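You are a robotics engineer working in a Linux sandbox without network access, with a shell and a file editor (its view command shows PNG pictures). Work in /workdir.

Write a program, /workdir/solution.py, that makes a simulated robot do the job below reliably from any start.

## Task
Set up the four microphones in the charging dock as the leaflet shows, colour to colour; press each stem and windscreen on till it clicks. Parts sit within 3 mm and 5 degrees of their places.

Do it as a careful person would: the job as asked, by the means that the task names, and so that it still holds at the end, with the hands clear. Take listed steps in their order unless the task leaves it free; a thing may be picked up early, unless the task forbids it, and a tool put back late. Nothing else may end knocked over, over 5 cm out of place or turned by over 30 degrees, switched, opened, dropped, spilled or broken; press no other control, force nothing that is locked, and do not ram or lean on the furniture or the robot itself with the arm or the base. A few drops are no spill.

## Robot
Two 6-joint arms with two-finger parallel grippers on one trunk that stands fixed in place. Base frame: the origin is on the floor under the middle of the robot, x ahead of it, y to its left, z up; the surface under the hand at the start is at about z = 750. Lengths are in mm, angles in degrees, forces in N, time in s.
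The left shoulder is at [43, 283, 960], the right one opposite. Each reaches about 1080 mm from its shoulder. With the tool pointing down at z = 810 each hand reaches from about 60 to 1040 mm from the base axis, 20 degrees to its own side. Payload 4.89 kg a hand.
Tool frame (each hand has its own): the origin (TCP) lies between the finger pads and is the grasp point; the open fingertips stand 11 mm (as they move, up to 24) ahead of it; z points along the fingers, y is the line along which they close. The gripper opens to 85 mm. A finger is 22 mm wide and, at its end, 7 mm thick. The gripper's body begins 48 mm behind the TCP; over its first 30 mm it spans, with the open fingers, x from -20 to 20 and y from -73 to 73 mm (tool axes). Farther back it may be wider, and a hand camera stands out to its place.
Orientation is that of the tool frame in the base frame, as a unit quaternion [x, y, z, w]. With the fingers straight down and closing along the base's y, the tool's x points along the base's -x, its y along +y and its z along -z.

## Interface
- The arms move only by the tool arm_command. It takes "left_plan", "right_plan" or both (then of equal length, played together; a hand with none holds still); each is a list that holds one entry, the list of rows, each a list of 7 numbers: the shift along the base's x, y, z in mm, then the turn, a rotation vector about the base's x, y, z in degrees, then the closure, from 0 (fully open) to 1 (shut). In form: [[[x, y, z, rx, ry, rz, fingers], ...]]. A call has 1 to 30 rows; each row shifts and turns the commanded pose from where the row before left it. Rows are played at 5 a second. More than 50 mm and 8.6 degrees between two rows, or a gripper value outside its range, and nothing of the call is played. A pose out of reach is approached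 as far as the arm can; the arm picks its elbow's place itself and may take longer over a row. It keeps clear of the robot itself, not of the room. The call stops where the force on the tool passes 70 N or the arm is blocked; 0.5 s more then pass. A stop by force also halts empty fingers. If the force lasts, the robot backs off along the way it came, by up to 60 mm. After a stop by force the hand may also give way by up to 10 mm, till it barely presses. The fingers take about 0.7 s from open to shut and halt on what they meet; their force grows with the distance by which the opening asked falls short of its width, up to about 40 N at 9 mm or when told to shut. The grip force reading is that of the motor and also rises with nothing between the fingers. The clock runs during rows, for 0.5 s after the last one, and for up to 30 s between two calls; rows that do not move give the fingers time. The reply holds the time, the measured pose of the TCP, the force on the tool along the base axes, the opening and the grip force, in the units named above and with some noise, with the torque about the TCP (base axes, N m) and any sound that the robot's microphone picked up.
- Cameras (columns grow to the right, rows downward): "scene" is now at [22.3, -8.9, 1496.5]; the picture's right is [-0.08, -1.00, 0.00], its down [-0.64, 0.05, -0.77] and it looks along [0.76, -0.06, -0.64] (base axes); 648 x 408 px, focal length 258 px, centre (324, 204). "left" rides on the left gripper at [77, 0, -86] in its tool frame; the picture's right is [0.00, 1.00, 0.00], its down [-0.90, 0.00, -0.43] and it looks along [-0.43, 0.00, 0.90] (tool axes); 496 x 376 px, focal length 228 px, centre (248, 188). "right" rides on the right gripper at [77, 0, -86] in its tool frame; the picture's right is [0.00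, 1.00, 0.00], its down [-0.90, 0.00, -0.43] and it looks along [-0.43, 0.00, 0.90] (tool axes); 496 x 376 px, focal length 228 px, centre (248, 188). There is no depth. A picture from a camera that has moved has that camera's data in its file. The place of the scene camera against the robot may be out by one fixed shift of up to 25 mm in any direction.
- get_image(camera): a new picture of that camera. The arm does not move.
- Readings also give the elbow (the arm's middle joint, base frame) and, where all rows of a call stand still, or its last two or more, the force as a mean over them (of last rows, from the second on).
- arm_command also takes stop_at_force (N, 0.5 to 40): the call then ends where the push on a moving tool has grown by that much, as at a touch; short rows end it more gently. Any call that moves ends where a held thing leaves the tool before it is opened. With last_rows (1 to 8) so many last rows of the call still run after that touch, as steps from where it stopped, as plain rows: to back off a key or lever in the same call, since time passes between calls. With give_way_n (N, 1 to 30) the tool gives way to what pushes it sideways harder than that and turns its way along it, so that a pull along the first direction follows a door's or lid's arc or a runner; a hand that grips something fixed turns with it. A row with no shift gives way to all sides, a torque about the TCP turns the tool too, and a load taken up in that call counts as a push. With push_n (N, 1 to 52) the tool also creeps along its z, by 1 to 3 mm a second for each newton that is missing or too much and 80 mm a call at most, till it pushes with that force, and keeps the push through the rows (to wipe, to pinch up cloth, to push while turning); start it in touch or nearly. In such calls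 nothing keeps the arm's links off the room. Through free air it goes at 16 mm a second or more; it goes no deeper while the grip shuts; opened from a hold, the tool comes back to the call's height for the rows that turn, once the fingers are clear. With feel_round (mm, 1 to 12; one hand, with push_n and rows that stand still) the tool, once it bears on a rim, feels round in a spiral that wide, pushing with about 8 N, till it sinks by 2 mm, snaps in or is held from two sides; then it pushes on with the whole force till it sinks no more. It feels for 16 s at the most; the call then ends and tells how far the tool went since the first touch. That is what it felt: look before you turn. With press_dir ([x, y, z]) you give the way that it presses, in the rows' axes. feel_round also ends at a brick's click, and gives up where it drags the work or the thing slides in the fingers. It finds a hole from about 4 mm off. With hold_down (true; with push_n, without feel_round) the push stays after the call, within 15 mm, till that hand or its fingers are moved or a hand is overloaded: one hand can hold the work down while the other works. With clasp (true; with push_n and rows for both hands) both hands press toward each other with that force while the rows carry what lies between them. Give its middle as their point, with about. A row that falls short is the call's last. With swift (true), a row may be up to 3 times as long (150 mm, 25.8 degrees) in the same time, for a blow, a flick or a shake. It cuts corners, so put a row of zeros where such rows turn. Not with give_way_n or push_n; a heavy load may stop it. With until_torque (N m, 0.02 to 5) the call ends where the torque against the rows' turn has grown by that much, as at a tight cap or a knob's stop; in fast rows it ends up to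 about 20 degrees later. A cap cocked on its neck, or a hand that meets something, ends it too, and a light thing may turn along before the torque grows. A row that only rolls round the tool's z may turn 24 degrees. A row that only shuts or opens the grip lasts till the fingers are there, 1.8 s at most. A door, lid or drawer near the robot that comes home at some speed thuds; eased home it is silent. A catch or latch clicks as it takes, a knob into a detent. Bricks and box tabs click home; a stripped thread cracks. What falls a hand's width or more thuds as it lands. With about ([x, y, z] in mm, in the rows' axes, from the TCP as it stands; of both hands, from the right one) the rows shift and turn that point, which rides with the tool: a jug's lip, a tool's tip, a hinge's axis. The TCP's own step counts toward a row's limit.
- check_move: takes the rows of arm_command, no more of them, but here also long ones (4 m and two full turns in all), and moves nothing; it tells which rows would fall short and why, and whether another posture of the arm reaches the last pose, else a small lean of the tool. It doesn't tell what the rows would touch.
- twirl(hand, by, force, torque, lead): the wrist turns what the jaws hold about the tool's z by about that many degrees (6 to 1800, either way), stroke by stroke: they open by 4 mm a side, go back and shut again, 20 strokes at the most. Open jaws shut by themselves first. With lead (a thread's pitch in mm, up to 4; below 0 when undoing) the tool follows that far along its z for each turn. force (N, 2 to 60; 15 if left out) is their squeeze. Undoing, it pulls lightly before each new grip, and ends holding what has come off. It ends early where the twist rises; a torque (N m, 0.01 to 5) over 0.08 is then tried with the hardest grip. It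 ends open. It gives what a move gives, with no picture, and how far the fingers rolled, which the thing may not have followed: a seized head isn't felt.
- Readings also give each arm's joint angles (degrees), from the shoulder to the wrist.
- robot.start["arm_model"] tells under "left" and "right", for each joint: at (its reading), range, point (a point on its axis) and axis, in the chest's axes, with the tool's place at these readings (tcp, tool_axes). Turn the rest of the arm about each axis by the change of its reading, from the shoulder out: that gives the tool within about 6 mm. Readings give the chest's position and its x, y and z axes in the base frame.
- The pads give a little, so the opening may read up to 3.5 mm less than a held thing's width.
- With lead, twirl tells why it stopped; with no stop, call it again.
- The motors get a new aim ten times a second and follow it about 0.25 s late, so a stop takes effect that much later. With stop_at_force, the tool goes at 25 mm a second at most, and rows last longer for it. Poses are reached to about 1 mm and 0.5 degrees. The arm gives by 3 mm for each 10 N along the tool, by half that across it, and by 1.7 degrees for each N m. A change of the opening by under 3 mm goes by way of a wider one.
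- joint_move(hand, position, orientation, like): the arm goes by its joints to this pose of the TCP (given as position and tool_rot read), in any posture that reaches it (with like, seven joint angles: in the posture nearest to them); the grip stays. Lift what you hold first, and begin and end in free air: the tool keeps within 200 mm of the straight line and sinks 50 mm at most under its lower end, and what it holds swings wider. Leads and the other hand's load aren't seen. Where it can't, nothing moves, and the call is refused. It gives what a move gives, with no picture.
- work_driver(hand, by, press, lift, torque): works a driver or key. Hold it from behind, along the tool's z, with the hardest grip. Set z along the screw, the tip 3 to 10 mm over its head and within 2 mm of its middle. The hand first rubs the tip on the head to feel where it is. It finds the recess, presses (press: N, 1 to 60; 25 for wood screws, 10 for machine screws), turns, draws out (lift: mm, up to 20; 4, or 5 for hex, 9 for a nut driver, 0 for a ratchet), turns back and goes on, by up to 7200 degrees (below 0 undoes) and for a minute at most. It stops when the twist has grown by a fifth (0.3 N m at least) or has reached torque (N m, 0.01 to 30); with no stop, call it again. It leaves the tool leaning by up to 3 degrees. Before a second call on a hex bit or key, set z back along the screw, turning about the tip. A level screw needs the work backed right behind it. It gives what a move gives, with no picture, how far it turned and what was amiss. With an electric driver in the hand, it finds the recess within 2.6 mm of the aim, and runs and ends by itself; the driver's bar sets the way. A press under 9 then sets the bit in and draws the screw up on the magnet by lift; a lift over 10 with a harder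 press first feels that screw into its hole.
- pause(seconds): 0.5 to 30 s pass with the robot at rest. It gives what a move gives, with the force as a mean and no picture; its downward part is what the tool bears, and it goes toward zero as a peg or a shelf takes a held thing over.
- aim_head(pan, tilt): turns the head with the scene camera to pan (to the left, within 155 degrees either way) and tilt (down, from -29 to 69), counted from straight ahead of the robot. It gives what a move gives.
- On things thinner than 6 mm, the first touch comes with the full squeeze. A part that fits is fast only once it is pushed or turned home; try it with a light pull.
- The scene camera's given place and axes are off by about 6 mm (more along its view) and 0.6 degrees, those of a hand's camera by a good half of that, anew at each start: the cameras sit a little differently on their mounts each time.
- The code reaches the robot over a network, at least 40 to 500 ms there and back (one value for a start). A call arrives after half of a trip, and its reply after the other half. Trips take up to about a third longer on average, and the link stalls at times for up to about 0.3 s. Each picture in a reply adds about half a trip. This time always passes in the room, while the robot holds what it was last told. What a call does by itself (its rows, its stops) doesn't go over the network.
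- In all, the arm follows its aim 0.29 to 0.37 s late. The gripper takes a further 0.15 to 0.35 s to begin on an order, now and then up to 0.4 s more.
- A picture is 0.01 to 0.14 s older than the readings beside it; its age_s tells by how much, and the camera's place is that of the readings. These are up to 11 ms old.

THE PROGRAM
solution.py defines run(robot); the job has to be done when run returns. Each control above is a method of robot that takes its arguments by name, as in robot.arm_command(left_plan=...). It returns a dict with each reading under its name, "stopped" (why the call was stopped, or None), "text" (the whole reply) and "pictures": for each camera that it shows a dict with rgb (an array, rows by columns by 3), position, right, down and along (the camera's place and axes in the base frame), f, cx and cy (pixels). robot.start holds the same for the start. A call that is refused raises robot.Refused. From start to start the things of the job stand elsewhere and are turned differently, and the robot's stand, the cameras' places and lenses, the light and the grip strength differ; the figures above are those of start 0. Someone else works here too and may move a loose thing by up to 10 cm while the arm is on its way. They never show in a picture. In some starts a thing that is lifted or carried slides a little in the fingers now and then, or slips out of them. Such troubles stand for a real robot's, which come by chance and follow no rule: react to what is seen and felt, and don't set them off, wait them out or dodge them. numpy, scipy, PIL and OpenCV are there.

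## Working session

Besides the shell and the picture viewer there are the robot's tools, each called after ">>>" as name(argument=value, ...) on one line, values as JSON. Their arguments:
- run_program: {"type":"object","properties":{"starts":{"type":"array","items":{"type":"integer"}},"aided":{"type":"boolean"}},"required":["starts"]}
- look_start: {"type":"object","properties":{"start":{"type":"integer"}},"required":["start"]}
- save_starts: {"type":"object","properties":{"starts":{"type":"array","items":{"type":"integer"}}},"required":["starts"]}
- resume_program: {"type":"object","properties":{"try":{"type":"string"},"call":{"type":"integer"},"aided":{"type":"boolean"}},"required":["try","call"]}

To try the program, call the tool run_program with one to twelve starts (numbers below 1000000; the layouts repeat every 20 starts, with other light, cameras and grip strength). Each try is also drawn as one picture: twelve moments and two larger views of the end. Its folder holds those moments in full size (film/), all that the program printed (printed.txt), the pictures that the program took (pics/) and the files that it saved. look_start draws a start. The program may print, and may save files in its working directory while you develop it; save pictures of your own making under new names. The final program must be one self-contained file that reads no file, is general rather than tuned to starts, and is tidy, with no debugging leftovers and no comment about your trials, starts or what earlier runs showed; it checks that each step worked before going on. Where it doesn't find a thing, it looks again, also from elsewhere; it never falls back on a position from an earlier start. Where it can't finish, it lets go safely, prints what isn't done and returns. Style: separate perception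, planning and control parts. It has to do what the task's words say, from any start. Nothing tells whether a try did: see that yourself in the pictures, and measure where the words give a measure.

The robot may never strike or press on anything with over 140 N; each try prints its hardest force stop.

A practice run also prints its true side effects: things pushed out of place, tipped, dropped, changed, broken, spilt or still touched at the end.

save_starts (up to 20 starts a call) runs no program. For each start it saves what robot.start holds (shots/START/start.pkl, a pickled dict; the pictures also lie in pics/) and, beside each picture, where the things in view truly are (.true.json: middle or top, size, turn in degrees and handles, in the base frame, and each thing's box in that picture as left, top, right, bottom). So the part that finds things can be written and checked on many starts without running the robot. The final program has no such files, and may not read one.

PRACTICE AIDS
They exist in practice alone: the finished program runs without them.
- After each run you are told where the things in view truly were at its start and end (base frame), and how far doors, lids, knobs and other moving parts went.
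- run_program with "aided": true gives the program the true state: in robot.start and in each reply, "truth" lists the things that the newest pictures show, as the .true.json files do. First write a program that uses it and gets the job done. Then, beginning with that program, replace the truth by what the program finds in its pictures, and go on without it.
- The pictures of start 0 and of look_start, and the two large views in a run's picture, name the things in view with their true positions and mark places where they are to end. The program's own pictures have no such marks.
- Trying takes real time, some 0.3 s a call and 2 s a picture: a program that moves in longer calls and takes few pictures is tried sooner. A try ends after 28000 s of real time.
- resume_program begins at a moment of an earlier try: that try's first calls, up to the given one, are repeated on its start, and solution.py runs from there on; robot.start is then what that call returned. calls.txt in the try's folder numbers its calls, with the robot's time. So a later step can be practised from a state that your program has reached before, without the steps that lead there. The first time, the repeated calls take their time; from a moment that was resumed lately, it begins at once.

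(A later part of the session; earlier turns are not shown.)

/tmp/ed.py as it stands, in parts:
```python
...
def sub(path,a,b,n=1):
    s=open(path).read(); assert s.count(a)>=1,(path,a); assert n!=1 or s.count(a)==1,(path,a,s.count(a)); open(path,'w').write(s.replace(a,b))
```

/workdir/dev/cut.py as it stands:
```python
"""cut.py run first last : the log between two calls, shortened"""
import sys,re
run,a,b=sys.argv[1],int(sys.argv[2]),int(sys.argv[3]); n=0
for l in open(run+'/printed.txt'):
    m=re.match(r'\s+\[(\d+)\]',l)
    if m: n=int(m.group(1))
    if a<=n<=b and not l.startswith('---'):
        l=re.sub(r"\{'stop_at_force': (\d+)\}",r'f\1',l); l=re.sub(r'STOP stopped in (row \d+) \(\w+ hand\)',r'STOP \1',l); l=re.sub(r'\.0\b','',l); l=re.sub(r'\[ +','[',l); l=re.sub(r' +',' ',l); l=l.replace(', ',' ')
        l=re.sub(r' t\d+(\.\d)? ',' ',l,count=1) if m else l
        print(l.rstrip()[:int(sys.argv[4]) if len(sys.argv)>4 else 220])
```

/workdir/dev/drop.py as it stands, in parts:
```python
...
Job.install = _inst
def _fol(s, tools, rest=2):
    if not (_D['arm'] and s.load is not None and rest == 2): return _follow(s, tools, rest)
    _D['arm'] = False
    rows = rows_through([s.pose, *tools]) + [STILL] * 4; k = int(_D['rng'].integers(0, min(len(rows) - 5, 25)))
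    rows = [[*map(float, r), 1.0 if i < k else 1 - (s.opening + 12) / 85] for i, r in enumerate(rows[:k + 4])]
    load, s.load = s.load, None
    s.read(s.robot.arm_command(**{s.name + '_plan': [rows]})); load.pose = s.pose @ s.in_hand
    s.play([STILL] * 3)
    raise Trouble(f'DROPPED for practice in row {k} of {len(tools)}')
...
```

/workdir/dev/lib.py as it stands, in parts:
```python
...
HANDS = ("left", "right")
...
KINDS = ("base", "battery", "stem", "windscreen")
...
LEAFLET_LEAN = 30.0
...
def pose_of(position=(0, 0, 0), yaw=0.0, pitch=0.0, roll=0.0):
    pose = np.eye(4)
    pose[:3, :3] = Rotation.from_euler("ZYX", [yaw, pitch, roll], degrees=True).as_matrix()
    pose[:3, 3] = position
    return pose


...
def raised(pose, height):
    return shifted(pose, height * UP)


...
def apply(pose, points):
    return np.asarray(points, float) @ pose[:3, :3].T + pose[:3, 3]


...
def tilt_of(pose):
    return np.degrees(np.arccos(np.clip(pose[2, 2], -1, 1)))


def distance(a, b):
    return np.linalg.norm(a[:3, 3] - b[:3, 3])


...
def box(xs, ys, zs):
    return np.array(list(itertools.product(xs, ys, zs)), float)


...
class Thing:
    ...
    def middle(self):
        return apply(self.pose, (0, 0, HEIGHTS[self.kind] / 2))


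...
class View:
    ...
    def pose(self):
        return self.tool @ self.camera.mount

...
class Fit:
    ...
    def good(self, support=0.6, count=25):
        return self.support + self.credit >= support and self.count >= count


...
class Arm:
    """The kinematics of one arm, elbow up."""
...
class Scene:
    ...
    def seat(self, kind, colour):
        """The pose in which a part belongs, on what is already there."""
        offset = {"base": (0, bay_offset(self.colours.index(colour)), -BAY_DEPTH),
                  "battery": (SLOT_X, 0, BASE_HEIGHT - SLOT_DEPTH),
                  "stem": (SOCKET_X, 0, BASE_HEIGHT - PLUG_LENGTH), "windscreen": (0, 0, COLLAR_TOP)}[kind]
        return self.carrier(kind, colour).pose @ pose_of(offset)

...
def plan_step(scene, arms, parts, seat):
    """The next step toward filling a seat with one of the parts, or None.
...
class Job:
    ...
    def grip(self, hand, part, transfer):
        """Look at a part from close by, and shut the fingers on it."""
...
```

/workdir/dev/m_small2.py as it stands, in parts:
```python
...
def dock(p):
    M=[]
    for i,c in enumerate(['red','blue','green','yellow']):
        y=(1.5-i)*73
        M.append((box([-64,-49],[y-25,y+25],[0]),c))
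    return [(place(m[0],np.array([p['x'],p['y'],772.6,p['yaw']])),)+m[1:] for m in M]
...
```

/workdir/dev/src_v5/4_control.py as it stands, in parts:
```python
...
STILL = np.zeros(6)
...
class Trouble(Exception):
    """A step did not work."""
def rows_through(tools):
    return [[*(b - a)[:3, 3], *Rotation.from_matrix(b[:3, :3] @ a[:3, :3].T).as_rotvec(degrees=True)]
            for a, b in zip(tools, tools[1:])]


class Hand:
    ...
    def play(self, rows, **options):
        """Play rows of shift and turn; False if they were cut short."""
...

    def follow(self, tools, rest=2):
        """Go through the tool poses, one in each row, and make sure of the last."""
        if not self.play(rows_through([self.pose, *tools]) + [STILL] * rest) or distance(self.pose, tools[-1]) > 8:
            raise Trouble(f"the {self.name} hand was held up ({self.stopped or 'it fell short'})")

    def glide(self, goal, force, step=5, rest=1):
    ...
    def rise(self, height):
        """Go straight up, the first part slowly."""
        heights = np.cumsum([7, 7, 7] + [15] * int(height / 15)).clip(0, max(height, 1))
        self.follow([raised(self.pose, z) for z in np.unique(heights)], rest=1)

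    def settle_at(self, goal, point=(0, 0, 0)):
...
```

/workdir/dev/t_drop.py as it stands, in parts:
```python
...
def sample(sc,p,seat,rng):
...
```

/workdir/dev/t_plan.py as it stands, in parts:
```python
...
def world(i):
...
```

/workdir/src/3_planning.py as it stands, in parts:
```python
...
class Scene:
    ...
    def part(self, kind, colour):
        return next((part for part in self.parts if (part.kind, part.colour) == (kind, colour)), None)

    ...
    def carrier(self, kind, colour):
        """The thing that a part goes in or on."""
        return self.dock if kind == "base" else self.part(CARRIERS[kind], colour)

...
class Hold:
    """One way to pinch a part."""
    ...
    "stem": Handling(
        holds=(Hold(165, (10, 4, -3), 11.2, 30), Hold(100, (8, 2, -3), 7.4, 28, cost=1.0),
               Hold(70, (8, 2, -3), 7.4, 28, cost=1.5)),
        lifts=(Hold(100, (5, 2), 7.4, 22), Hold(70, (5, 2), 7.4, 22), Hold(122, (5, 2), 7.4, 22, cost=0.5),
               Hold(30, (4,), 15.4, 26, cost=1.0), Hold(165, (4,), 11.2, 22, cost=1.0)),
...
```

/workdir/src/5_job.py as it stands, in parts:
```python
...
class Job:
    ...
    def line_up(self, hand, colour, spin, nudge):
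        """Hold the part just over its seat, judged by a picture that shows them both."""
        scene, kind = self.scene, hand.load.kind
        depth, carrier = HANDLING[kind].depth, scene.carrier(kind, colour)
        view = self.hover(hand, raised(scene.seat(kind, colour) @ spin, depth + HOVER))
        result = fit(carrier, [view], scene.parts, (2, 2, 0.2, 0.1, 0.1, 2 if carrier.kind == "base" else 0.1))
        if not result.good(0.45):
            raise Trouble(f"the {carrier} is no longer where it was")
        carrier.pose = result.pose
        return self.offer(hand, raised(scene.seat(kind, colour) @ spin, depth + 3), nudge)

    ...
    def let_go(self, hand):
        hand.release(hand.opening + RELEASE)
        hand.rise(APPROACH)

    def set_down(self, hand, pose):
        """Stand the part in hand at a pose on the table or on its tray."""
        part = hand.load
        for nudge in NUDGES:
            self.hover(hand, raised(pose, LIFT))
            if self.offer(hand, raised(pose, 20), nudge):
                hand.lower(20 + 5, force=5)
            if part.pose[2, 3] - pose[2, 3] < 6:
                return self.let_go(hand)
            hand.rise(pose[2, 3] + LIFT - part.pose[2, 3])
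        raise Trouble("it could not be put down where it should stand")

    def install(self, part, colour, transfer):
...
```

```bash
cd /workdir && python3 dev/cut.py runs/023_start1128 476 494 260; echo ...; python3 dev/cut.py runs/023_start1128 522 536 260; echo ...; python3 dev/cut.py runs/023_start1128 638 649 260; echo ...; python3 dev/cut.py runs/023_start1128 666 692 260; echo ...;  python3 dev/cut.py runs/023_start1118 501 516 260; echo; python3 dev/cut.py runs/023_start1118 282 287 260; echo; python3 dev/cut.py runs/023_start1118 340 350 260
```

```text
 [476] r 10r d[-68.2 61.4 -13.2] at [487.5 -28.8 993.1] F [0 0 -0.6] w 85.1 0
 fit yellow stem v[473 475 477] s0.59 n438 at [447.7 -89.8 755.2] yaw -90.8 tilt 90.4 moved [1.3 0.5 0.4] truth [535 -90 758] yaw -91 tilt 90 err [1.2 -0.1 -3.3] pred [-0. -0. -3.9]
== install yellow stem yellow left h165 w11.2 lean -70 short 0 tw0 m0.3
 [478] r 16r d[-8.4 -451.6 97.7] at [480.4 -481.7 1090.1] F [0.3 -0.1 -0.6] w 85.1 0.1
 [479] l 3r d[0. 0. 0.] at [481.8 480.6 1090.2] F [-0.6 0.3 0] w 29.6 0
 [480] l 20r d[139.1 -570.2 -269.4] at [619.9 -90.3 821.8] F [-0.4 0.4 0] w 29.6 0.1
 fit yellow stem v[481] s0.80 n272 at [446.1 -88.6 754.9] yaw -91.1 tilt 90.5 moved [-0.4 1.7 0.1] truth [535 -90 758] yaw -91 tilt 90 err [-0.4 0.9 -3.8] pred [-0. -0. -3.9]
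 [482] l 6r d[1. 1. -21.2] {'stop_at_force': 8} at [621.4 -88.1 799.6] F [-0.1 0.2 0.9] w 29.6 0.1
 [483] l 2r d[-0.7 -1.1 1. ] {'stop_at_force': 8} at [620.1 -90.1 799.7] F [-0.8 0.4 0.1] w 29.6 0.1
 [484] l 2r d[0.3 0.5 0.9] {'stop_at_force': 8} at [621.3 -90.2 800.6] F [-1 -0.2 0.5] w 29.6 0
 [485] l 2r d[-0.6 0.6 0.2] {'stop_at_force': 8} at [620.3 -89.1 800.7] F [-0.3 0.6 0.5] w 29.6 0.1
 [486] l 7r d[0. 0. -21.8] {'stop_at_force': 8} at [620.3 -88 780.6] F [-0.2 -0.7 -0.2] w 29.6 0
 [487] l 3r d[0. 0. 0.] at [620.1 -87.7 779.7] F [-0.3 -0.5 -0.5] w 11.5 40
 [488] l 7r d[0. 0. 52.] at [620.2 -88.6 831.6] F [-0.2 0.6 -1.3] w 11.5 40.2
 [489] l 21r d[154.5 -104.1 163.8] at [774.4 -192.2 993.9] F [0.6 -0.6 -0.6] w 11.5 40.2
 fit held yellow stem v[490] s0.94 n252 at [790. -193.4 821.3] tilt 4.3 moved [-13.6 0.3 1.1] truth [798 -193 909] yaw -46 tilt 1 err [-1.4 0.4 0.6] pred [5.4 -0.7 -0.3]
 [491] l 6r d[-1. -2.2 -1.4] at [774 -195 992.7] F [-0.6 -0.2 -0.4] w 11.5 39.8
 fit held yellow stem v[492] s0.91 n255 at [798.2 -196. 822. ] tilt 1.3 moved [-5. -0.1 -0. ] truth [804 -196 910] yaw -47 tilt 5 err [-3.8 0.8 0.5] pred [-1.4 0.7 0.5]
 [493] l 3r d[-0.2 0.2 -1.1] at [773 -195 991.8] F [0 -0.1 -0.1] w 11.5 39.7
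 fit held yellow stem v[494] s0.94 n254 at [801.4 -194.6 821.5] tilt 0.1 moved [0.8 0. 0.1] truth [804 -195 910] yaw -47 tilt 6 err [-2.8 0.5 -0. ] pred [-3.1 0.5 -0.1]
 fit yellow base v[494] s0.00 n0 at [805.5 -194.6 761.5] yaw -0 tilt 0.2 moved [0. 0. 0.] truth [806 -196 779] yaw -90 tilt 0 err [-0.5 1.4 -0.5] pred [-0.5 1.4 -0.5]
yellow stem: the yellow base is no longer where it was
== recover yellow stem
...
 [522] r 12r d[111.7 -37.9 44.5] at [588.5 -26.9 999.1] F [0.5 -0.4 -0.6] w 85.1 0.1
 search stem yellow v[517 519 521 523] 1.2s: ['[446.2 -90.4 758. ] y-90 t90 truth [534 -90 758] yaw -91 tilt 90 err [0.7 -0.3 0. ]']
== install yellow stem yellow left h165 w11.2 lean -60 short 0 tw0 m1.3
 [524] r 16r d[-109.5 -453.2 91.5] at [480 -480.5 1091.3] F [0.4 0.1 0.6] w 85.1 0.1
 [525] l 3r d[0. 0. 0.] at [479.8 478.2 1090.2] F [-0.4 -0.6 0.8] w 30.3 0
 [526] l 20r d[145. -571. -267.] at [625.9 -92.7 822.1] F [-0.2 -1.2 -0.2] w 30.3 0.1
 fit yellow stem v[527] s0.94 n284 at [444.6 -89.7 758. ] yaw -90.2 tilt 90.1 moved [-1.7 0.7 -0.1] truth [534 -90 758] yaw -91 tilt 90 err [-0.9 0.3 -0.2] pred [0.7 -0.3 0. ]
 [528] l 5r d[-2.3 0.3 -19.5] {'stop_at_force': 8} at [622.6 -91.5 803.8] F [-0.1 0.4 -0.9] w 30.3 0
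 [529] l 2r d[0.4 -0.7 -0.7] {'stop_at_force': 8} at [623.7 -91.9 803.1] F [0.7 -0.5 0.3] w 30.3 0
 [530] l 2r d[-0.5 -0.4 -0.1] {'stop_at_force': 8} at [622.4 -92.5 803.1] F [0.7 -0.2 -0.1] w 30.3 0.1
 [531] l 2r d[0.6 0.1 -0.1] {'stop_at_force': 8} at [622.4 -92.4 803.1] F [0.4 -0.1 1] w 30.3 0
 [532] l 7r d[0. 0. -22.2] {'stop_at_force': 8} at [622.7 -92.1 781.3] F [-0.2 -0.3 -0.5] w 30.3 0.1
 [533] l 3r d[0. 0. 0.] at [622.7 -92.1 781.2] F [0.3 0 0.1] w 11.2 39.6
 [534] l 7r d[0. 0. 52.] at [623.9 -91.8 833.1] F [0 -0.1 -0.4] w 11.2 39.7
 [535] l 21r d[154.1 -102. 166.4] at [776.6 -193.3 999.2] F [-0.3 -0.1 -0.6] w 11.2 39.9
 fit held yellow stem v[536] s0.90 n260 at [802.5 -193.7 821.9] tilt 0.6 moved [0.8 0.4 1. ] truth [801 -194 911] yaw -52 tilt 0 err [0.7 0.7 -0.6] pred [0.6 0.1 -1.7]
 fit yellow base v[536] s0.00 n0 at [805.5 -194.6 761.5] yaw -0 tilt 0.2 moved [0. 0. 0.] truth [806 -196 779] yaw -90 tilt 0 err [-0.5 1.4 -0.5] pred [-0.5 1.4 -0.5]
yellow stem: the yellow base is no longer where it was
== recover yellow stem
...
 [638] r 13r d[113.4 -37.6 44.2] at [809.4 -26.8 999.5] F [-0.4 -0.7 0.5] w 85.2 0
== install yellow stem yellow left h165 w11.2 lean -55 short 0 tw0 m1.8
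 [640] r 18r d[-330.7 -453.2 91.5] at [479.4 -479.2 1091.7] F [-1.3 -0.9 0.8] w 85.2 0.1
 [641] l 3r d[0. 0. 0.] at [479.3 478.3 1090.7] F [-0.2 0 -0.1] w 29.8 0
 [642] l 21r d[115.1 -609.1 -268.5] at [595.9 -129 822.1] F [-0.2 0 -0.6] w 29.8 0.1
 fit yellow stem v[643] s0.88 n261 at [412.6 -131.7 758.1] yaw -89.7 tilt 90.1 moved [-1.3 0.4 -0.1] truth [502 -131 758] yaw -90 tilt 90 err [-0.9 0.4 0. ] pred [0.3 -0. 0.1]
 [644] l 6r d[-2.1 -1.6 -20.4] {'stop_at_force': 8} at [593.1 -130.8 801.3] F [-0.5 0.8 0] w 29.8 0
 [645] l 7r d[0. 0. -21.3] {'stop_at_force': 8} at [593.3 -130.7 780.5] F [-0.4 -0.1 -0.3] w 29.8 0
 [646] l 3r d[0. 0. 0.] at [593.3 -130.7 780.6] F [0.1 0.1 0.7] w 11 39.6
 [647] l 7r d[0. 0. 52.] at [593.3 -129.9 831.3] F [-0.7 -0.2 -0.8] w 11 39.3
 [648] l 21r d[185.8 -64.5 170.8] at [780.5 -195.3 1002.4] F [-0.9 0.6 -1] w 11 39.6
 fit held yellow stem v[649] s0.91 n260 at [804.8 -196.2 822.6] tilt 0.5 moved [0.6 -1.9 0.9] truth [804 -196 911] yaw -102 tilt 1 err [0.5 0.5 0.1] pred [0.3 1.4 -0.8]
 fit yellow base v[649] s1.00 n20 at [807.6 -195.3 761.5] yaw -0.2 tilt 0.2 moved [2.1 -0.7 0. ] truth [806 -196 779] yaw -90 tilt 0 err [1.6 0.7 -0.5] pred [-0.5 1.4 -0.5]
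yellow stem: the yellow base is no longer where it was
== recover yellow stem
...
 [666] r 13r d[124.9 27.6 45.3] at [789.2 -29.2 999.2] F [-0.4 -1.1 0.6] w 85.2 0.1
== install yellow stem yellow left h165 w11.2 lean -50 short 0 tw0 m1.8
 [668] r 18r d[-310.2 -451.1 91.5] at [480.1 -479.6 1090.5] F [0.3 0.5 0.6] w 85.2 0
 [669] l 3r d[0. 0. 0.] at [480 481.6 1092.5] F [0 -0.6 0.3] w 29.7 0.1
 [670] l 17r d[76.3 -294.6 -271.4] at [554.9 184.1 821.5] F [0.3 0.3 0.2] w 29.7 0.1
 fit yellow stem v[671] s0.87 n252 at [541.8 4.7 758.6] yaw 174 tilt 89.9 moved [-0.6 -0.5 0.2] truth [548 93 758] yaw 176 tilt 90 err [0. -0.1 0.7] pred [0.7 0.4 0.4]
 [672] l 6r d[0.4 3.5 -20.7] {'stop_at_force': 8} at [555.8 189 800.4] F [-0.3 0.5 -0.8] w 29.7 0.1
 [673] l 2r d[-0.2 -2. 0.9] {'stop_at_force': 8} at [555.6 187.1 800.6] F [-0.3 0.3 -0.5] w 29.7 0.1
 [674] l 2r d[0. -0.5 0.8] {'stop_at_force': 8} at [555.7 187 801.5] F [-0.5 -0.3 -0.3] w 29.7 0.1
 [675] l 2r d[-0.1 -0.4 0. ] {'stop_at_force': 8} at [555.6 186.9 801.4] F [-0.6 -0.6 0.2] w 29.7 0
 [676] l 7r d[0. 0. -21.8] {'stop_at_force': 8} at [555.3 187.2 779.6] F [0.3 0.4 0.3] w 29.7 0.2
 [677] l 3r d[0. 0. 0.] at [555.3 187.2 779.6] F [0.1 0.1 0.4] w 11.3 39.6
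 [678] l 7r d[0. 0. 52.] at [554.9 186.1 831.3] F [1.4 0 -0.1] w 11.3 40
 [679] l 26r d[226.1 -379.9 173.2] at [781.7 -191.9 1005.1] F [-0.4 0.2 0] w 11.3 39.6
 fit held yellow stem v[680] s0.88 n266 at [804.9 -193.4 823.7] tilt 0.7 moved [0.8 -0.5 1.3] truth [805 -193 911] yaw 34 tilt 1 err [-0.9 0.4 1.1] pred [-1.2 0.3 -0.2]
 fit yellow base v[680] s0.81 n64 at [807.3 -195.2 761.6] yaw -0.4 tilt 0.2 moved [1.8 -0.6 0.1] truth [806 -196 779] yaw -90 tilt 0 err [1.3 0.8 -0.4] pred [-0.5 1.4 -0.5]
 [681] l 7r d[0.3 -2.7 -25. ] {'stop_at_force': 8} at [781.7 -195.1 979.9] F [0.2 -0.1 -1.1] w 11.3 40
 [682] l 2r d[1.5 -0.1 0.4] {'stop_at_force': 8} at [784.1 -195.5 979.9] F [0.5 0.1 0.4] w 11.3 39.3
 [683] l 2r d[-0.4 0.2 0.4] {'stop_at_force': 8} at [783.1 -195.3 981.1] F [0.4 0.8 0.3] w 11.3 40.2
 [684] l 10r d[0. 0. -22.1] f6 at [782.5 -195.9 965.1] F [-0.3 -0.7 -1.2] w 11.3 39.7 STOP row 8: touch ('HEARD' 'snap')
 [685] l 3r d[0. 0. 0.] at [782.5 -195.9 965.1] F [0.8 0.4 0.4] w 23 0.2
 [686] l 6r d[0. 0. 42.] at [783.6 -196 1007.6] F [0.6 0.7 0.7] w 23 0
 fit yellow stem v[687] s0.89 n215 at [805.4 -195.5 781.7] yaw -0.3 tilt 0.2 moved [1.3 -0.3 0.1] truth [803 -196 871] yaw 34 tilt 0 err [2.1 0.8 -0.8] pred [0.8 1.1 -0.9]
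== install yellow windscreen yellow right h19 w28 lean 0 short 0 tw0 m8.7
 [688] l 23r d[-304.8 676.1 83.2] at [479 479.3 1089.9] F [-0.3 -0.5 0] w 23 0.1
 [689] r 3r d[0. 0. 0.] at [480.3 -479.4 1090.5] F [-0.5 -0.4 -0.2] w 40.1 0.1
 [690] r 22r d[192. 626.6 -246.5] at [672.3 146.6 844.2] F [0.1 -0.1 0.1] w 40.1 0
 fit yellow windscreen v[691] s0.92 n106 at [673.1 146.6 770.4] yaw -27.9 tilt 0 moved [0.8 -0.7 -0.2] truth [673 147 790] yaw -91 tilt 0 err [0.1 -0.4 0.4] pred [-0.7 0.2 0.6]
 [692] r 6r d[1.2 0.5 -20.4] {'stop_at_force': 8} at [673.7 147.9 823.7] F [-0.3 -0.5 0.7] w 40.1 0
...
 [501] r 10r d[-69. 61.8 -12. ] at [558.1 -32.1 990.2] F [0.8 -0.6 -0.7] w 85 0
== install green stem green left h165 w11.2 lean -60 short 0 tw0 m0.9
 [503] r 16r d[-78.7 -448.1 99.2] at [481.8 -481.5 1089.1] F [-0.6 -0.7 0] w 85 0.1
 [504] l 3r d[0. 0. 0.] at [479.1 481.8 1089.4] F [0.3 0.6 0.1] w 30.6 0
 [505] l 18r d[126.1 -481.5 -270.1] at [604.3 0.6 818.2] F [-0.2 0 0] w 30.6 0
 fit green stem v[506] s0.87 n278 at [606.9 -180.6 754.4] yaw 11.8 tilt 90 moved [0.4 -2.4 0.3] truth [605 -90 758] yaw -180 tilt 90 err [0.8 -2.1 -3.5] pred [0.9 0.3 -4. ]
 [507] l 5r d[-0.4 -1.6 -18.1] {'stop_at_force': 8} at [604.7 -1.7 801.7] F [0.1 -0.5 0.8] w 30.6 0
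 [508] l 2r d[-0.1 -0.3 -1.4] {'stop_at_force': 8} at [604.9 -1.7 799.6] F [-0.4 0.8 -0.5] w 30.6 0
 [509] l 2r d[-0.3 -0.3 0.2] {'stop_at_force': 8} at [604.7 -1.7 800.6] F [-0.9 -0.3 -0.8] w 30.6 0.1
 [510] l 7r d[0. 0. -22.7] {'stop_at_force': 8} at [604.6 -1.7 777.4] F [0.2 -0.2 -0.4] w 30.6 0.1
 [511] l 3r d[0. 0. 0.] at [604.6 -1.8 777.4] F [0.2 0.2 0.5] w 11.8 36.6
 [512] l 7r d[0. 0. 52.] at [604.5 -1.7 830] F [-0.2 -0.1 -0.4] w 11.8 36.6
 [513] l 26r d[176.6 -119.9 171.2] at [781.8 -120.6 1000.4] F [-0.5 0.1 -0.1] w 11.8 36.7
 fit held green stem v[514] s0.94 n267 at [801.6 -120.2 822.9] tilt 1.4 moved [-4.6 2. 1.1] truth [801 -120 912] yaw 135 tilt 1 err [2.7 -0.3 -0.6] pred [5.1 -1.6 -1.7]
 [515] l 3r d[-1.8 -1.2 -1.1] at [779.4 -122.4 999.1] F [0.1 0 -0.8] w 11.8 36.4
 fit held green stem v[516] s0.93 n268 at [802.9 -122.5 822.3] tilt 0.3 moved [-1.2 -0.1 0.1] truth [801 -122 912] yaw 135 tilt 1 err [2.2 -0.4 -1.2] pred [2.9 -0.3 -1.3]
 fit green base v[516] s0.00 n0 at [807.4 -121.8 762.4] yaw -0.1 tilt 0.1 moved [0. 0. 0.] truth [807 -122 779] yaw -90 tilt 0 err [0.4 0.2 0.4] pred [0.4 0.2 0.4]
green stem: the green base is no longer where it was
== recover green stem

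 [282] r 13r d[122.2 26.6 43.8] at [787.8 -31 995.6] F [0.2 1 0.1] w 85.1 0.1
 fit battery v[277 279 281 283] s0.61 n423 at [634.8 -95.6 756.8] yaw 105 tilt 90 moved [-0. 0. 0.1] truth [628 -77 757] yaw 21 tilt 90 err [-0.3 0. -0.2] pred [-0.2 0. -0.2]
== install battery red left h34 w36 lean -45 short 0 tw0 m1.3
 [284] r 18r d[-308.5 -449. 93.5] at [481.6 -481.8 1090.3] F [-0.5 -0.7 0] w 85.1 0
 [285] l 3r d[0. 0. 0.] at [479.5 479.9 1090.1] F [-0.9 0.1 0] w 45.3 0.1
 [286] l 20r d[137.1 -527.1 -273.5] at [615.7 -46.4 818.3] F [0.3 -0.3 -0.3] w 45.3 0.1
 fit battery v[287] s0.02 n212 at [634.3 -95.9 756.8] yaw 30.3 tilt 90 moved [-0.6 -0.2 -0. ] truth [569 -16 757] yaw 3 tilt 90 err [58.2 -61.2 -0.2] pred [58.8 -61. -0.2]
 fit battery v[287] s0.02 n212 at [633.7 -96.1 756.8] yaw 29.6 tilt 90 moved [-1.2 -0.4 -0. ] truth [569 -16 757] yaw 3 tilt 90 err [57.8 -61.3 -0.2] pred [58.8 -61. -0.2]
battery: it is no longer where it was
== recover battery
== sweep [628. -77. 757.]

 [340] l 3r d[-1.5 0.3 1.2] at [817 22.9 871] F [-0.1 -0.1 0.6] w 36.2 37.2
 fit held battery v[341] s0.87 n247 at [839. 22.3 823.7] tilt 1.3 moved [0.9 0.1 0. ] truth [839 23 842] yaw -90 tilt 8 err [-0.5 -0.7 1.7] pred [-0.9 -0.7 1.6]
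 fit red base v[341] s0.95 n681 at [806.5 22.6 762.9] yaw 0.1 tilt 0.4 moved [0.2 -0.1 0.1] truth [806 23 779] yaw -90 tilt 0 err [0.5 -0.3 0.9] pred [0.3 -0.2 0.8]
 [342] l 6r d[-4. 0.6 -23.3] {'stop_at_force': 8} at [813.5 24.2 847.4] F [-0.2 0.7 -0.9] w 36.2 36.8
 [343] l 2r d[0.4 -1. 0.2] {'stop_at_force': 8} at [813.3 23.1 847.4] F [-0.3 0.8 0.2] w 36.2 36.6
 [344] l 2r d[0.5 -0.2 0.2] {'stop_at_force': 8} at [814.5 22.2 848.1] F [-0.9 -0.1 -0.6] w 36.2 37
 [345] l 2r d[-0.4 0.6 -0.4] {'stop_at_force': 8} at [813.5 22.1 846.8] F [-0.8 0 -0.3] w 36.2 37
 [346] l 12r d[0. 0. -28.1] f6 at [813.3 23.2 843.7] F [0 0.7 -0.6] w 36.2 36.9 STOP row 5: touch
 [347] l 15r d[0. 0. -25.1] f13 at [813.9 23.2 833.2] F [1.2 0.5 1.8] w 36.2 37.1 STOP row 12: touch
 [348] l 10r d[0. 0. -14.5] f22 at [813.6 23.1 831.8] F [-0.2 5.3 22.1] w 36.2 36.9
 [349] l 6r d[0. 0. 38.5] at [812.4 22.7 857.9] F [0 0.6 -0.7] w 36.2 37.1
battery: the left hand was held up (it fell short)
== recover battery
 [350] l 24r d[-206.6 -3. -8.7] at [606.1 19.3 849.2] F [1.1 0.4 -0.3] w 36.2 36.6
```

```bash
cd /workdir && cat dev/ov.py; cat dev/t_drop.py; cat dev/t_stuck.py; cat dev/ed.py
```

```text
"""overlay of saved fits: ov.py run out name1 name2 ... ; options via env SC (scale), W (crop half size)"""
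import sys,pickle,os,glob; sys.path.insert(0,'dev')
from lib import *
from PIL import Image, ImageDraw
class Cam: pass
def load_view(run,n,mount=None):
    d=pickle.load(open(f'{run}/v{n:03d}.pkl','rb')); c=Cam(); c.stated=d['stated']; c.mount=(d['mount'] if mount is None else mount).copy()
    v=View(d['picture'],c,d['opening']); v.truth=d['truth']; v.raw=np.asarray(d['picture']['rgb']); v.opening=d['opening']; return v
def mk(kind,colour,pose):
    return Thing(kind,colour,pose,dock_pieces(['red','blue','green','yellow']) if kind=='dock' else None)
def load_fit(run,name):
    f=pickle.load(open(f'{run}/{name}.pkl','rb'))
    f['vs']=[load_view(run,n,f['mount']) for n in f['views']]
    f['oth']=[mk(*o) for o in f['others']]; f['thing']=mk(f['kind'],f['colour'],f['pose']); return f
def draw(v,things,others=(),centre=None,W=70,SC=5,gain=1.6,grip=True,plain=False,gamma=1.0):
    if centre is None: centre=v.project(apply(things[0].pose,np.mean([p.middle for p in things[0].pieces],0)))
    x0,y0=np.clip(np.round(centre-W),0,v.size-2*W).astype(int)
    a=(255*np.clip(v.raw[y0:y0+2*W,x0:x0+2*W]*float(gain)/255,0,1)**gamma).astype(np.uint8)
    im=Image.fromarray(a).resize((2*W*SC,2*W*SC),Image.BICUBIC); d=ImageDraw.Draw(im)
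    if plain: return im
    def dot(p,c,r=0.8):
        x,y=(p-(x0,y0)+0.5)*SC; d.ellipse([x-r,y-r,x+r,y+r],fill=c)
    for t in things:
        m=match(v,t,[o for o in others if o.pieces is not t.pieces],2)
        px=v.project(apply(t.pose,m.points)); ms=m.misses(t.pose)
        for p,f,e in zip(px,m.found,ms): dot(p,(0,255,0) if f and abs(e)<0.9 else (255,0,255),1.1)
    if grip:
        for pc in v.gripper.pieces:
            pts,_=outline(v,pc,v.tool,3)
            if len(pts):
                for p in v.project(apply(v.tool,pts)): dot(p,(255,160,0))
    return im
def sheet(ims,out,cols=3):
    w,h=ims[0].size; S=Image.new('RGB',(w*cols,h*((len(ims)+cols-1)//cols)))
    for i,im in enumerate(ims): S.paste(im,(w*(i%cols),h*(i//cols)))
    S.save(out)
if __name__=='__main__':
    run,out=sys.argv[1:3]; ims=[]; W=int(os.environ.get('W',70)); SC=int(os.environ.get('SC',4))
    for n in sys.argv[3:]:
        f=load_fit(run,n)
        if os.environ.get('P'): ims.append(draw(f['vs'][-1],[f['thing']],f['oth'],W=W,SC=SC,plain=True,gain=float(os.environ.get('G',1.6))))
        ims.append(draw(f['vs'][-1],[f['thing']],f['oth'],W=W,SC=SC,gain=float(os.environ.get('G',1.6))))
    sheet(ims,out,int(os.environ.get('C',3)))
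"""synthetic resting places near the carrying path: is there a grip?"""
import sys,time; sys.path.insert(0,'dev')
from t_plan import *
def sample(sc,p,seat,rng):
    att={'base':[(0,0)]*4+[(0,90),(180,0),(90,0)],'battery':[(90,0)]*5+[(0,0),(0,90),(180,0)],'stem':[(90,0)],'windscreen':[(90,0)]*5+[(180,0),(0,0)]}[p.kind]
    boxes=sc.furnishings([p])[1:]; B=PART_BALLS[p.kind]
    while True:
        pitch,roll=att[rng.integers(len(att))]; s=rng.random()
        xy=p.pose[:2,3]*s+seat[:2,3]*(1-s)+rng.normal(size=2)*rng.choice([30,80])
        pose=pose_of([*xy,0],rng.uniform(-180,180),pitch,roll)@pose_of(-HEIGHTS[p.kind]/2*UP)
        for lev in (750,770.01,772.01,778.01,786.01,796.01):
            q=raised(pose,lev-lowest_point(p.at(pose))+0.6); m=p.at(q).middle
            if box_gaps(boxes,apply(q,B[:,:3]),B[:,3]).min()<-1.5: continue
            if lev==750 or box_gaps(boxes,np.array([[m[0],m[1],lev]]),np.zeros(1))[0]<0.5:
                if sc.on_table(m): return q,lev
            break
def states(seed,n):
    rng=np.random.default_rng(seed)
    for k in range(n):
        i=int(rng.integers(20)); st,sc=world(i); arms={h:Arm(h,st) for h in HANDS}; step=int(rng.integers(16))
        sc.leaflet=sc.dock.pose@pose_of((rng.uniform(172,222),0,-22),rng.uniform(-9,9))@pose_of(pitch=LEAFLET_LEAN)
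        for j,(kind,c) in enumerate(itertools.product(KINDS,sc.colours[::-1])):
            p=sc.part(kind,c); seat=sc.seat(kind,c)
            if j==step: break
            p.pose=seat; p.done=True
        p.pose,lev=sample(sc,p,seat,rng); yield k,i,sc,arms,p,seat,lev
if __name__=='__main__':
    R={}
    for k,i,sc,arms,p,seat,lev in states(int(sys.argv[1]),int(sys.argv[2])):
        t=time.time(); r='direct' if plan_install(sc,arms,p,seat) else 'relay' if plan_relay(sc,arms,p,seat) else 'NONE'
        R[p.kind,r]=R.get((p.kind,r),0)+1
        if r!='direct': print(k,'lay',i,p,r,(p.middle-sc.dock.pose[:3,3]).round(),'lev',lev,'tilt',round(tilt_of(p.pose)),'up',p.pose[2,:3].round(),'picks',len(list(picks_of(sc,arms,p,[g for _,g in grips_for(HANDLING[p.kind].lifts,range(-180,180,15))]))),round(time.time()-t),'s',flush=True)
    print(sorted(R.items()))
import sys,time,glob,re; sys.path.insert(0,'dev')
from scene import *
def show(t,arms,p):
    A=arms[t.hand].coordinates(p.pose@t.pick); return f"{t.hand} h{t.grip.hold.height} w{t.grip.hold.width} tool {A.round()} m{t.merit:.1f}"
if __name__=='__main__':
  for run in sys.argv[1:]:
    n=max(int(f[-7:-4]) for f in glob.glob(run+'/s[0-9]*.pkl')); sc=load_scene(run,n); arms=arms_of(int(run.split('start')[1]))
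    for p in sc.parts:
        if p.done: continue
        cols=[c for c in COLOURS if sc.due(p.kind,c) and p.colour in (c,None)]
        if not cols: continue
        seat=sc.seat(p.kind,cols[0]); t=time.time(); g=plan_install(sc,arms,p,seat)
        print(run,n,p,p.middle.round(),round(tilt_of(p.pose)),'direct',g and show(g,arms,p),round(time.time()-t,1)); t=time.time()
        if g is None:
            r=plan_relay(sc,arms,p,seat); print('    relay',r and (p.at(r[0]).middle.round(),round(tilt_of(r[0])),show(r[1],arms,p)),round(time.time()-t,1))
import re
def sub(path,a,b,n=1):
    s=open(path).read(); assert s.count(a)>=1,(path,a); assert n!=1 or s.count(a)==1,(path,a,s.count(a)); open(path,'w').write(s.replace(a,b))
```

```bash
cd /workdir && python3 dev/cut.py runs/023_start66 779 786 260; echo; for r in runs/011_start13 runs/013_start14 runs/023_start1022; do grep -A1 "fit held" $r/printed.txt | grep -v "fit held" | grep "^   fit" | awk '{print $2,$3,$4,$5,$6}' | sed 's/v\[[0-9]*\]//' | tr '\n' ';'; echo; done
```

```text
 [779] l 24r d[186.3 -149.9 184.5] at [789.5 -48 1011.6] F [-0.5 0.2 -0.4] w 10.8 37
 fit held blue stem v[780] None pred [-22.6 -0.6 -2.3]
blue stem: it cannot be made out between the fingers
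== recover blue stem
 [781] l 25r d[-184.3 146.7 -185.7] at [739.7 -34 1037.3] F [0.3 -0.1 0.1] w 0 26.3 STOP row 8: the held thing left the tool
 [782] l 6r d[0. 0. 42.] at [739.6 -34.6 1079.5] F [0 -0.3 -0.4] w 0 26.4
== sweep [740. -34. 937.]
 [783] l 19r d[-259.6 514.6 11.2] at [481.5 481.7 1089.6] F [-0.9 0.3 0.5] w 0 26.2
 [784] r 18r d[264.8 464.2 -94.9] at [744.6 -16.7 996.8] F [0 0.7 -0.1] w 85 0.1
 [786] r 12r d[-79.9 -25.4 -12. ] at [664.6 -41.4 984.6] F [0.4 -0.2 0.8] w 85 0

dock  s0.99 n862 at;dock  s0.98 n1081 at;dock  s0.95 n1003 at;dock  s0.95 n653 at;yellow base  s0.97 n662;yellow base  s0.97 n664;yellow base  s0.96 n696;yellow base  s0.97 n675;green base  s0.98 n550;blue base  s0.99 n484;yellow base  s0.99 n272;green base  s0.93 n244;blue base  s0.34 n97;red base  s0.98 n253;yellow stem  s0.85 n106;green stem  s0.89 n192;red stem  s0.86 n107;
dock  s0.94 n907 at;dock  s0.97 n1088 at;dock  s0.93 n960 at;dock  s0.90 n663 at;green base  s0.95 n661;blue base  s0.99 n511;red base  s1.00 n492;yellow base  s0.85 n284;green base  s0.85 n262;red base  s0.79 n243;yellow stem  s0.74 n105;green stem  s0.70 n103;red stem  s0.83 n120;yellow base  s0.32 n530;
dock  s0.94 n851 at;dock  s0.95 n1074 at;dock  s0.94 n1005 at;dock  s0.79 n672 at;yellow base  s0.90 n437;green base  s0.89 n461;blue base  s0.98 n486;red base  s0.90 n423;yellow base  s0.83 n254;green base  s0.84 n306;blue base  s0.94 n261;red base  s0.93 n240;yellow stem  s0.71 n107;green stem  s0.85 n166;blue stem  s0.86 n132;red stem  s0.80 n101;
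```

```bash
cd /workdir && cp -r src dev/src_v6 && python3 - <<'E'
import sys; sys.path.insert(0,'dev')
from ed import sub
sub('src/5_job.py','''        if not result.good(0.45):
            raise Trouble(f"the {carrier} is no longer where it was")
        carrier.pose = result.pose
''','''        if result.count > 70:       # a part that is held from the side may hide it
            if not result.good(0.45):
                raise Trouble(f"the {carrier} is no longer where it was")
            carrier.pose = result.pose
''')
sub('src/5_job.py','''            if part.pose[2, 3] - pose[2, 3] < 6:
                return self.let_go(hand)
''','''            if part.pose[2, 3] - pose[2, 3] < 6:
                self.let_go(hand)
                part.pose = pose
                return
''')
sub('src/4_control.py','''    def follow(self, tools, rest=2):
        """Go through the tool poses, one in each row, and make sure of the last."""
        if not self.play(rows_through([self.pose, *tools]) + [STILL] * rest) or distance(self.pose, tools[-1]) > 8:
            raise Trouble(f"the {self.name} hand was held up ({self.stopped or 'it fell short'})")
''','''    def follow(self, tools, rest=2, slack=8):
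        """Go through the tool poses, one in each row, and make sure of the last."""
        rows = rows_through([self.pose, *tools]) + [STILL] * rest
        if not self.play(rows) or distance(self.pose, tools[-1]) > slack:
            raise Trouble(f"the {self.name} hand was held up ({self.stopped or 'it fell short'})")
''')
sub('src/4_control.py','''        """Go straight up, the first part slowly."""
        heights = np.cumsum([7, 7, 7] + [15] * int(height / 15)).clip(0, max(height, 1))
        self.follow([raised(self.pose, z) for z in np.unique(heights)], rest=1)
''','''        """Go straight up, the first part slowly; after a push, some of the way only unbends the arm."""
        heights = np.cumsum([7, 7, 7] + [15] * int(height / 15)).clip(0, max(height, 1))
        self.follow([raised(self.pose, z) for z in np.unique(heights)], rest=1, slack=18)
''')
sub('src/3_planning.py','''        holds=(Hold(165, (10, 4, -3), 11.2, 30), Hold(100, (8, 2, -3), 7.4, 28, cost=1.0),
               Hold(70, (8, 2, -3), 7.4, 28, cost=1.5)),
''','''        holds=(Hold(165, (10, 6), 11.2, 30), Hold(105, (8, 1, -1), 7.4, 28, cost=1.0),
               Hold(70, (8, 1, -1), 7.4, 28, cost=1.5), Hold(158, (1, -1), 11.2, 30, cost=3.0)),
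''')
E
sed -i 's/def _fol(s, tools, rest=2):/def _fol(s, tools, rest=2, **kw):/; s/return _follow(s, tools, rest)/return _follow(s, tools, rest, **kw)/' dev/drop.py
./build.sh; cat dev/t_plan.py; cat dev/scene.py
```

```text
import sys,pickle,json,time,glob; sys.path.insert(0,'dev')
from lib import *
def world(i):
    st=pickle.load(open(f'shots/{i}/start.pkl','rb')); th={}
    for f in glob.glob(f'shots/{i}/pics/*.true.json'):
        for t in json.load(open(f))['things']: th[(t['name'],tuple(t['centre']))]=t
    sc=Scene(); sc.colours=['red','blue','green','yellow']; sc.surveyed=True
    d={1:(806,-185),10:(756,-185),12:(806,-35),14:(806,-135),17:(806,115)}.get(i%20,(806,-85))
    sc.dock=Thing('dock',None,pose_of([*d,772]),dock_pieces(sc.colours))
    for kind,cols in dict(base='blue yellow red green',battery='yellow green blue red',stem='green red yellow blue',windscreen='yellow green blue red').items():
        L=[th[k] for k in sorted(th) if kind in k[0]]
        for c,t in zip(cols.split(),L): sc.parts.append(Thing(kind,c,pose_of([*t['centre'][:2],t['foot_top_z'][0]],t['yaw']+90)))
    sc.place_trays(); sc.leaflet=sc.dock.pose@pose_of((172,0,-22))@pose_of(pitch=LEAFLET_LEAN)
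    return st,sc
def describe(g,arms,p,seat,sc,depth):
    arm=arms[g.hand]; a=p.pose@g.pick; b=raised(seat@g.spin@g.pick,g.grip.short)
    ch=Checker(arm,sc.obstacles([p]),g.grip.hold.width,(p.kind,inverse(g.pick)))
    w=route(ch,raised(a,LIFT),raised(b,depth+HOVER-g.grip.short)); A=arm.coordinates(a); B=arm.coordinates(b)
    e=Checker(arm,sc.obstacles(),g.grip.hold.opening); w0=route(e,tool_pose((480,arm.side*480,1090)),raised(a,APPROACH))
    return f"{g.hand[0]}{-B[4]:.0f} h{g.grip.hold.height:.0f}w{g.grip.hold.width:.0f} {A[3]:.0f}>{B[3]:.0f} m{g.merit:.1f} r{len(w)}c{ch.gaps(w).min():.0f}"+(f" a{e.gaps(w0).min():.0f}" if w0 else ' NOAPPROACH')
if __name__=='__main__':
  for i in map(int,sys.argv[1:]):
    st,sc=world(i); arms={h:Arm(h,st) for h in HANDS}; t=time.time(); print(i,len(sc.trays))
    for kind in KINDS:
        out=[]; how=HANDLING[kind]
        for c in sc.colours[::-1]:
            p=sc.part(kind,c); seat=sc.seat(kind,c); g=plan_install(sc,arms,p,seat)
            if g: out.append(c[0]+':'+describe(g,arms,p,seat,sc,how.depth))
            else: out.append(c[0]+':'+('RELAY' if plan_relay(sc,arms,p,seat) else 'NONE'))
            p.pose=seat
        print('  ',kind[:4],' | '.join(out))
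    print('   t',round(time.time()-t,1))
import sys,pickle; sys.path.insert(0,'dev')
from ov import *
def load_scene(run,n):
    n=max(k for k in (int(os.path.basename(f)[1:-4]) for f in glob.glob(run+'/s[0-9]*.pkl')) if k<=n+1)
    dock,colours,leaflet,trays,parts,cams=pickle.load(open(f'{run}/s{n:03d}.pkl','rb'))
    sc=Scene(); sc.colours=colours; sc.dock=Thing('dock',None,dock,dock_pieces(colours)); sc.leaflet=leaflet; sc.trays=[Thing('tray',None,t[0],[Piece(c,None) for c in t[1]]) for t in trays if len(t)==2]; sc.surveyed=True
    sc.parts=[Thing(k,c,p,None,d) for k,c,p,d in parts]
    return sc
def arms_of(i=0):
    st=pickle.load(open(f'shots/{i}/start.pkl','rb')); return {h:Arm(h,st) for h in HANDS}
def draw_boxes(v,im,boxes,x0,y0,SC):
    d=ImageDraw.Draw(im)
    for pose,half,r in boxes:
        c=box(*[(-h-r,h+r) for h in half]); 
        for a,b in itertools.combinations(c,2):
            if (a!=b).sum()==1:
                P=apply(pose,np.linspace(a,b,30)); P=P[v.local(P)[:,2]>20]
                if len(P)>1: d.line([tuple(p) for p in (v.project(P)-(x0,y0)+0.5)*SC],fill=(255,255,0))
```

```bash
cd /workdir && export OMP_NUM_THREADS=1 OPENBLAS_NUM_THREADS=1 && cat > dev/t_lying.py <<'E'
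import sys,time; sys.path.insert(0,'dev')
from t_drop import *
rng=np.random.default_rng(int(sys.argv[1])); R={}
for k in range(int(sys.argv[2])):
    i=int(rng.integers(20)); st,sc=world(i); arms={h:Arm(h,st) for h in HANDS}; step=8+int(rng.integers(4))
    sc.leaflet=sc.dock.pose@pose_of((rng.uniform(172,222),0,-22),rng.uniform(-9,9))@pose_of(pitch=LEAFLET_LEAN)
    for j,(kind,c) in enumerate(itertools.product(KINDS,sc.colours[::-1])):
        p=sc.part(kind,c); seat=sc.seat(kind,c)
        if j==step: break
        p.pose=seat; p.done=True
    p.pose,lev=sample(sc,p,seat,rng); p.pose=raised(p.pose,-0.6); t=time.time(); s=plan_step(sc,arms,[p],seat)
    if s is None: print(k,'NONE',(p.middle-sc.dock.pose[:3,3]).round()); continue
    g=s[2]; tool=p.pose@g.pick; tip=apply(tool,box((-11,11),[0],[24]))[:,2].min()
    print(k,i,lev,'direct' if s[1] is None else 'relay',g.hand,'h',g.grip.hold.height,'tilt',round(180-tilt_of(tool)),'corner below axis',round(p.middle[2]-tip,1),'m',round(g.merit,1),round(time.time()-t),'s',flush=True)
E
(python3 dev/t_lying.py 1 14 > /tmp/l1.txt &  python3 dev/t_plan.py 0 1 10 12 14 17 2 7 > /tmp/p1.txt; wait); cat /tmp/l1.txt; grep -E "^[0-9]|stem" /tmp/p1.txt; grep -cE "RELAY|NONE|NOAPP" /tmp/p1.txt
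```

```text
0 NONE [126.  86. -14.]
1 15 786.01 direct left h 165 tilt 66 corner below axis 12.1 m 3.1 2 s
2 3 786.01 direct right h 165 tilt 56 corner below axis 14.2 m 4.5 1 s
3 1 796.01 direct left h 165 tilt 55 corner below axis 14.7 m 4.5 1 s
4 19 750 direct right h 70 tilt 21 corner below axis 1.8 m -4.8 2 s
5 10 796.01 direct left h 70 tilt 33 corner below axis 6.1 m -0.9 3 s
6 13 786.01 direct left h 165 tilt 33 corner below axis 13.7 m 2.2 4 s
7 15 786.01 direct right h 105 tilt 21 corner below axis 1.8 m -4.1 2 s
8 1 796.01 direct right h 70 tilt 48 corner below axis 2.0 m -4.0 2 s
9 18 750 direct left h 105 tilt 40 corner below axis 6.3 m 0.2 3 s
10 8 750 direct right h 105 tilt 30 corner below axis 6.4 m -0.6 3 s
11 16 786.01 relay left h 100 tilt 0 corner below axis 5.0 m 8.1 6 s
12 11 786.01 direct left h 165 tilt 33 corner below axis 7.5 m 0.2 2 s
13 7 796.01 direct left h 165 tilt 66 corner below axis 13.7 m 5.3 1 s
0 2
   stem y:r20 h165w11 21>0 m7.0 r13c7 a23 | g:r-0 h165w11 6>0 m9.0 r11c7 a23 | b:l10 h165w11 -9>0 m7.9 r10c7 a24 | r:l-0 h165w11 6>0 m9.0 r6c7 a24
1 2
   stem y:r10 h165w11 -7>0 m8.1 r13c7 a24 | g:r-0 h165w11 -7>0 m9.0 r11c7 a24 | b:r20 h165w11 23>0 m6.8 r10c7 a23 | r:r-0 h165w11 -7>0 m9.0 r7c7 a24
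10 2
   stem y:r-0 h165w11 2>0 m9.0 r13c7 a23 | g:r-0 h165w11 2>0 m9.0 r11c7 a24 | b:l10 h165w11 -13>-15 m8.0 r10c7 a24 | r:r-0 h165w11 2>0 m9.0 r7c7 a24
12 2
   stem y:l15 h165w11 3>-30 m7.2 r14c7 a24 | g:r5 h165w11 3>0 m8.6 r11c7 a24 | b:l15 h165w11 3>0 m7.7 r10c7 a24 | r:l-0 h165w11 3>0 m9.0 r6c7 a24
14 2
   stem y:r15 h165w11 2>0 m7.7 r13c7 a24 | g:r-0 h165w11 2>0 m9.0 r11c7 a24 | b:l15 h165w11 -13>0 m7.6 r10c7 a24 | r:r-0 h165w11 2>0 m9.0 r7c7 a23
17 2
   stem y:l-0 h165w11 0>0 m9.0 r13c7 a26 | g:l-0 h165w11 0>0 m9.0 r10c7 a26 | b:l5 h165w11 0>0 m8.2 r9c7 a25 | r:l-0 h165w11 0>0 m9.0 r6c7 a26
2 2
   stem y:r15 h165w11 27>0 m7.6 r13c7 a24 | g:r-0 h165w11 -3>0 m9.0 r11c7 a23 | b:l10 h165w11 -18>0 m8.1 r10c7 a24 | r:l-0 h165w11 -3>0 m9.0 r7c7 a24
7 2
   stem y:r20 h165w11 35>0 m6.7 r13c7 a23 | g:r-0 h165w11 5>0 m9.0 r11c7 a23 | b:l15 h165w11 -10>0 m7.6 r10c7 a24 | r:l-0 h165w11 5>0 m9.0 r6c7 a24
0
```

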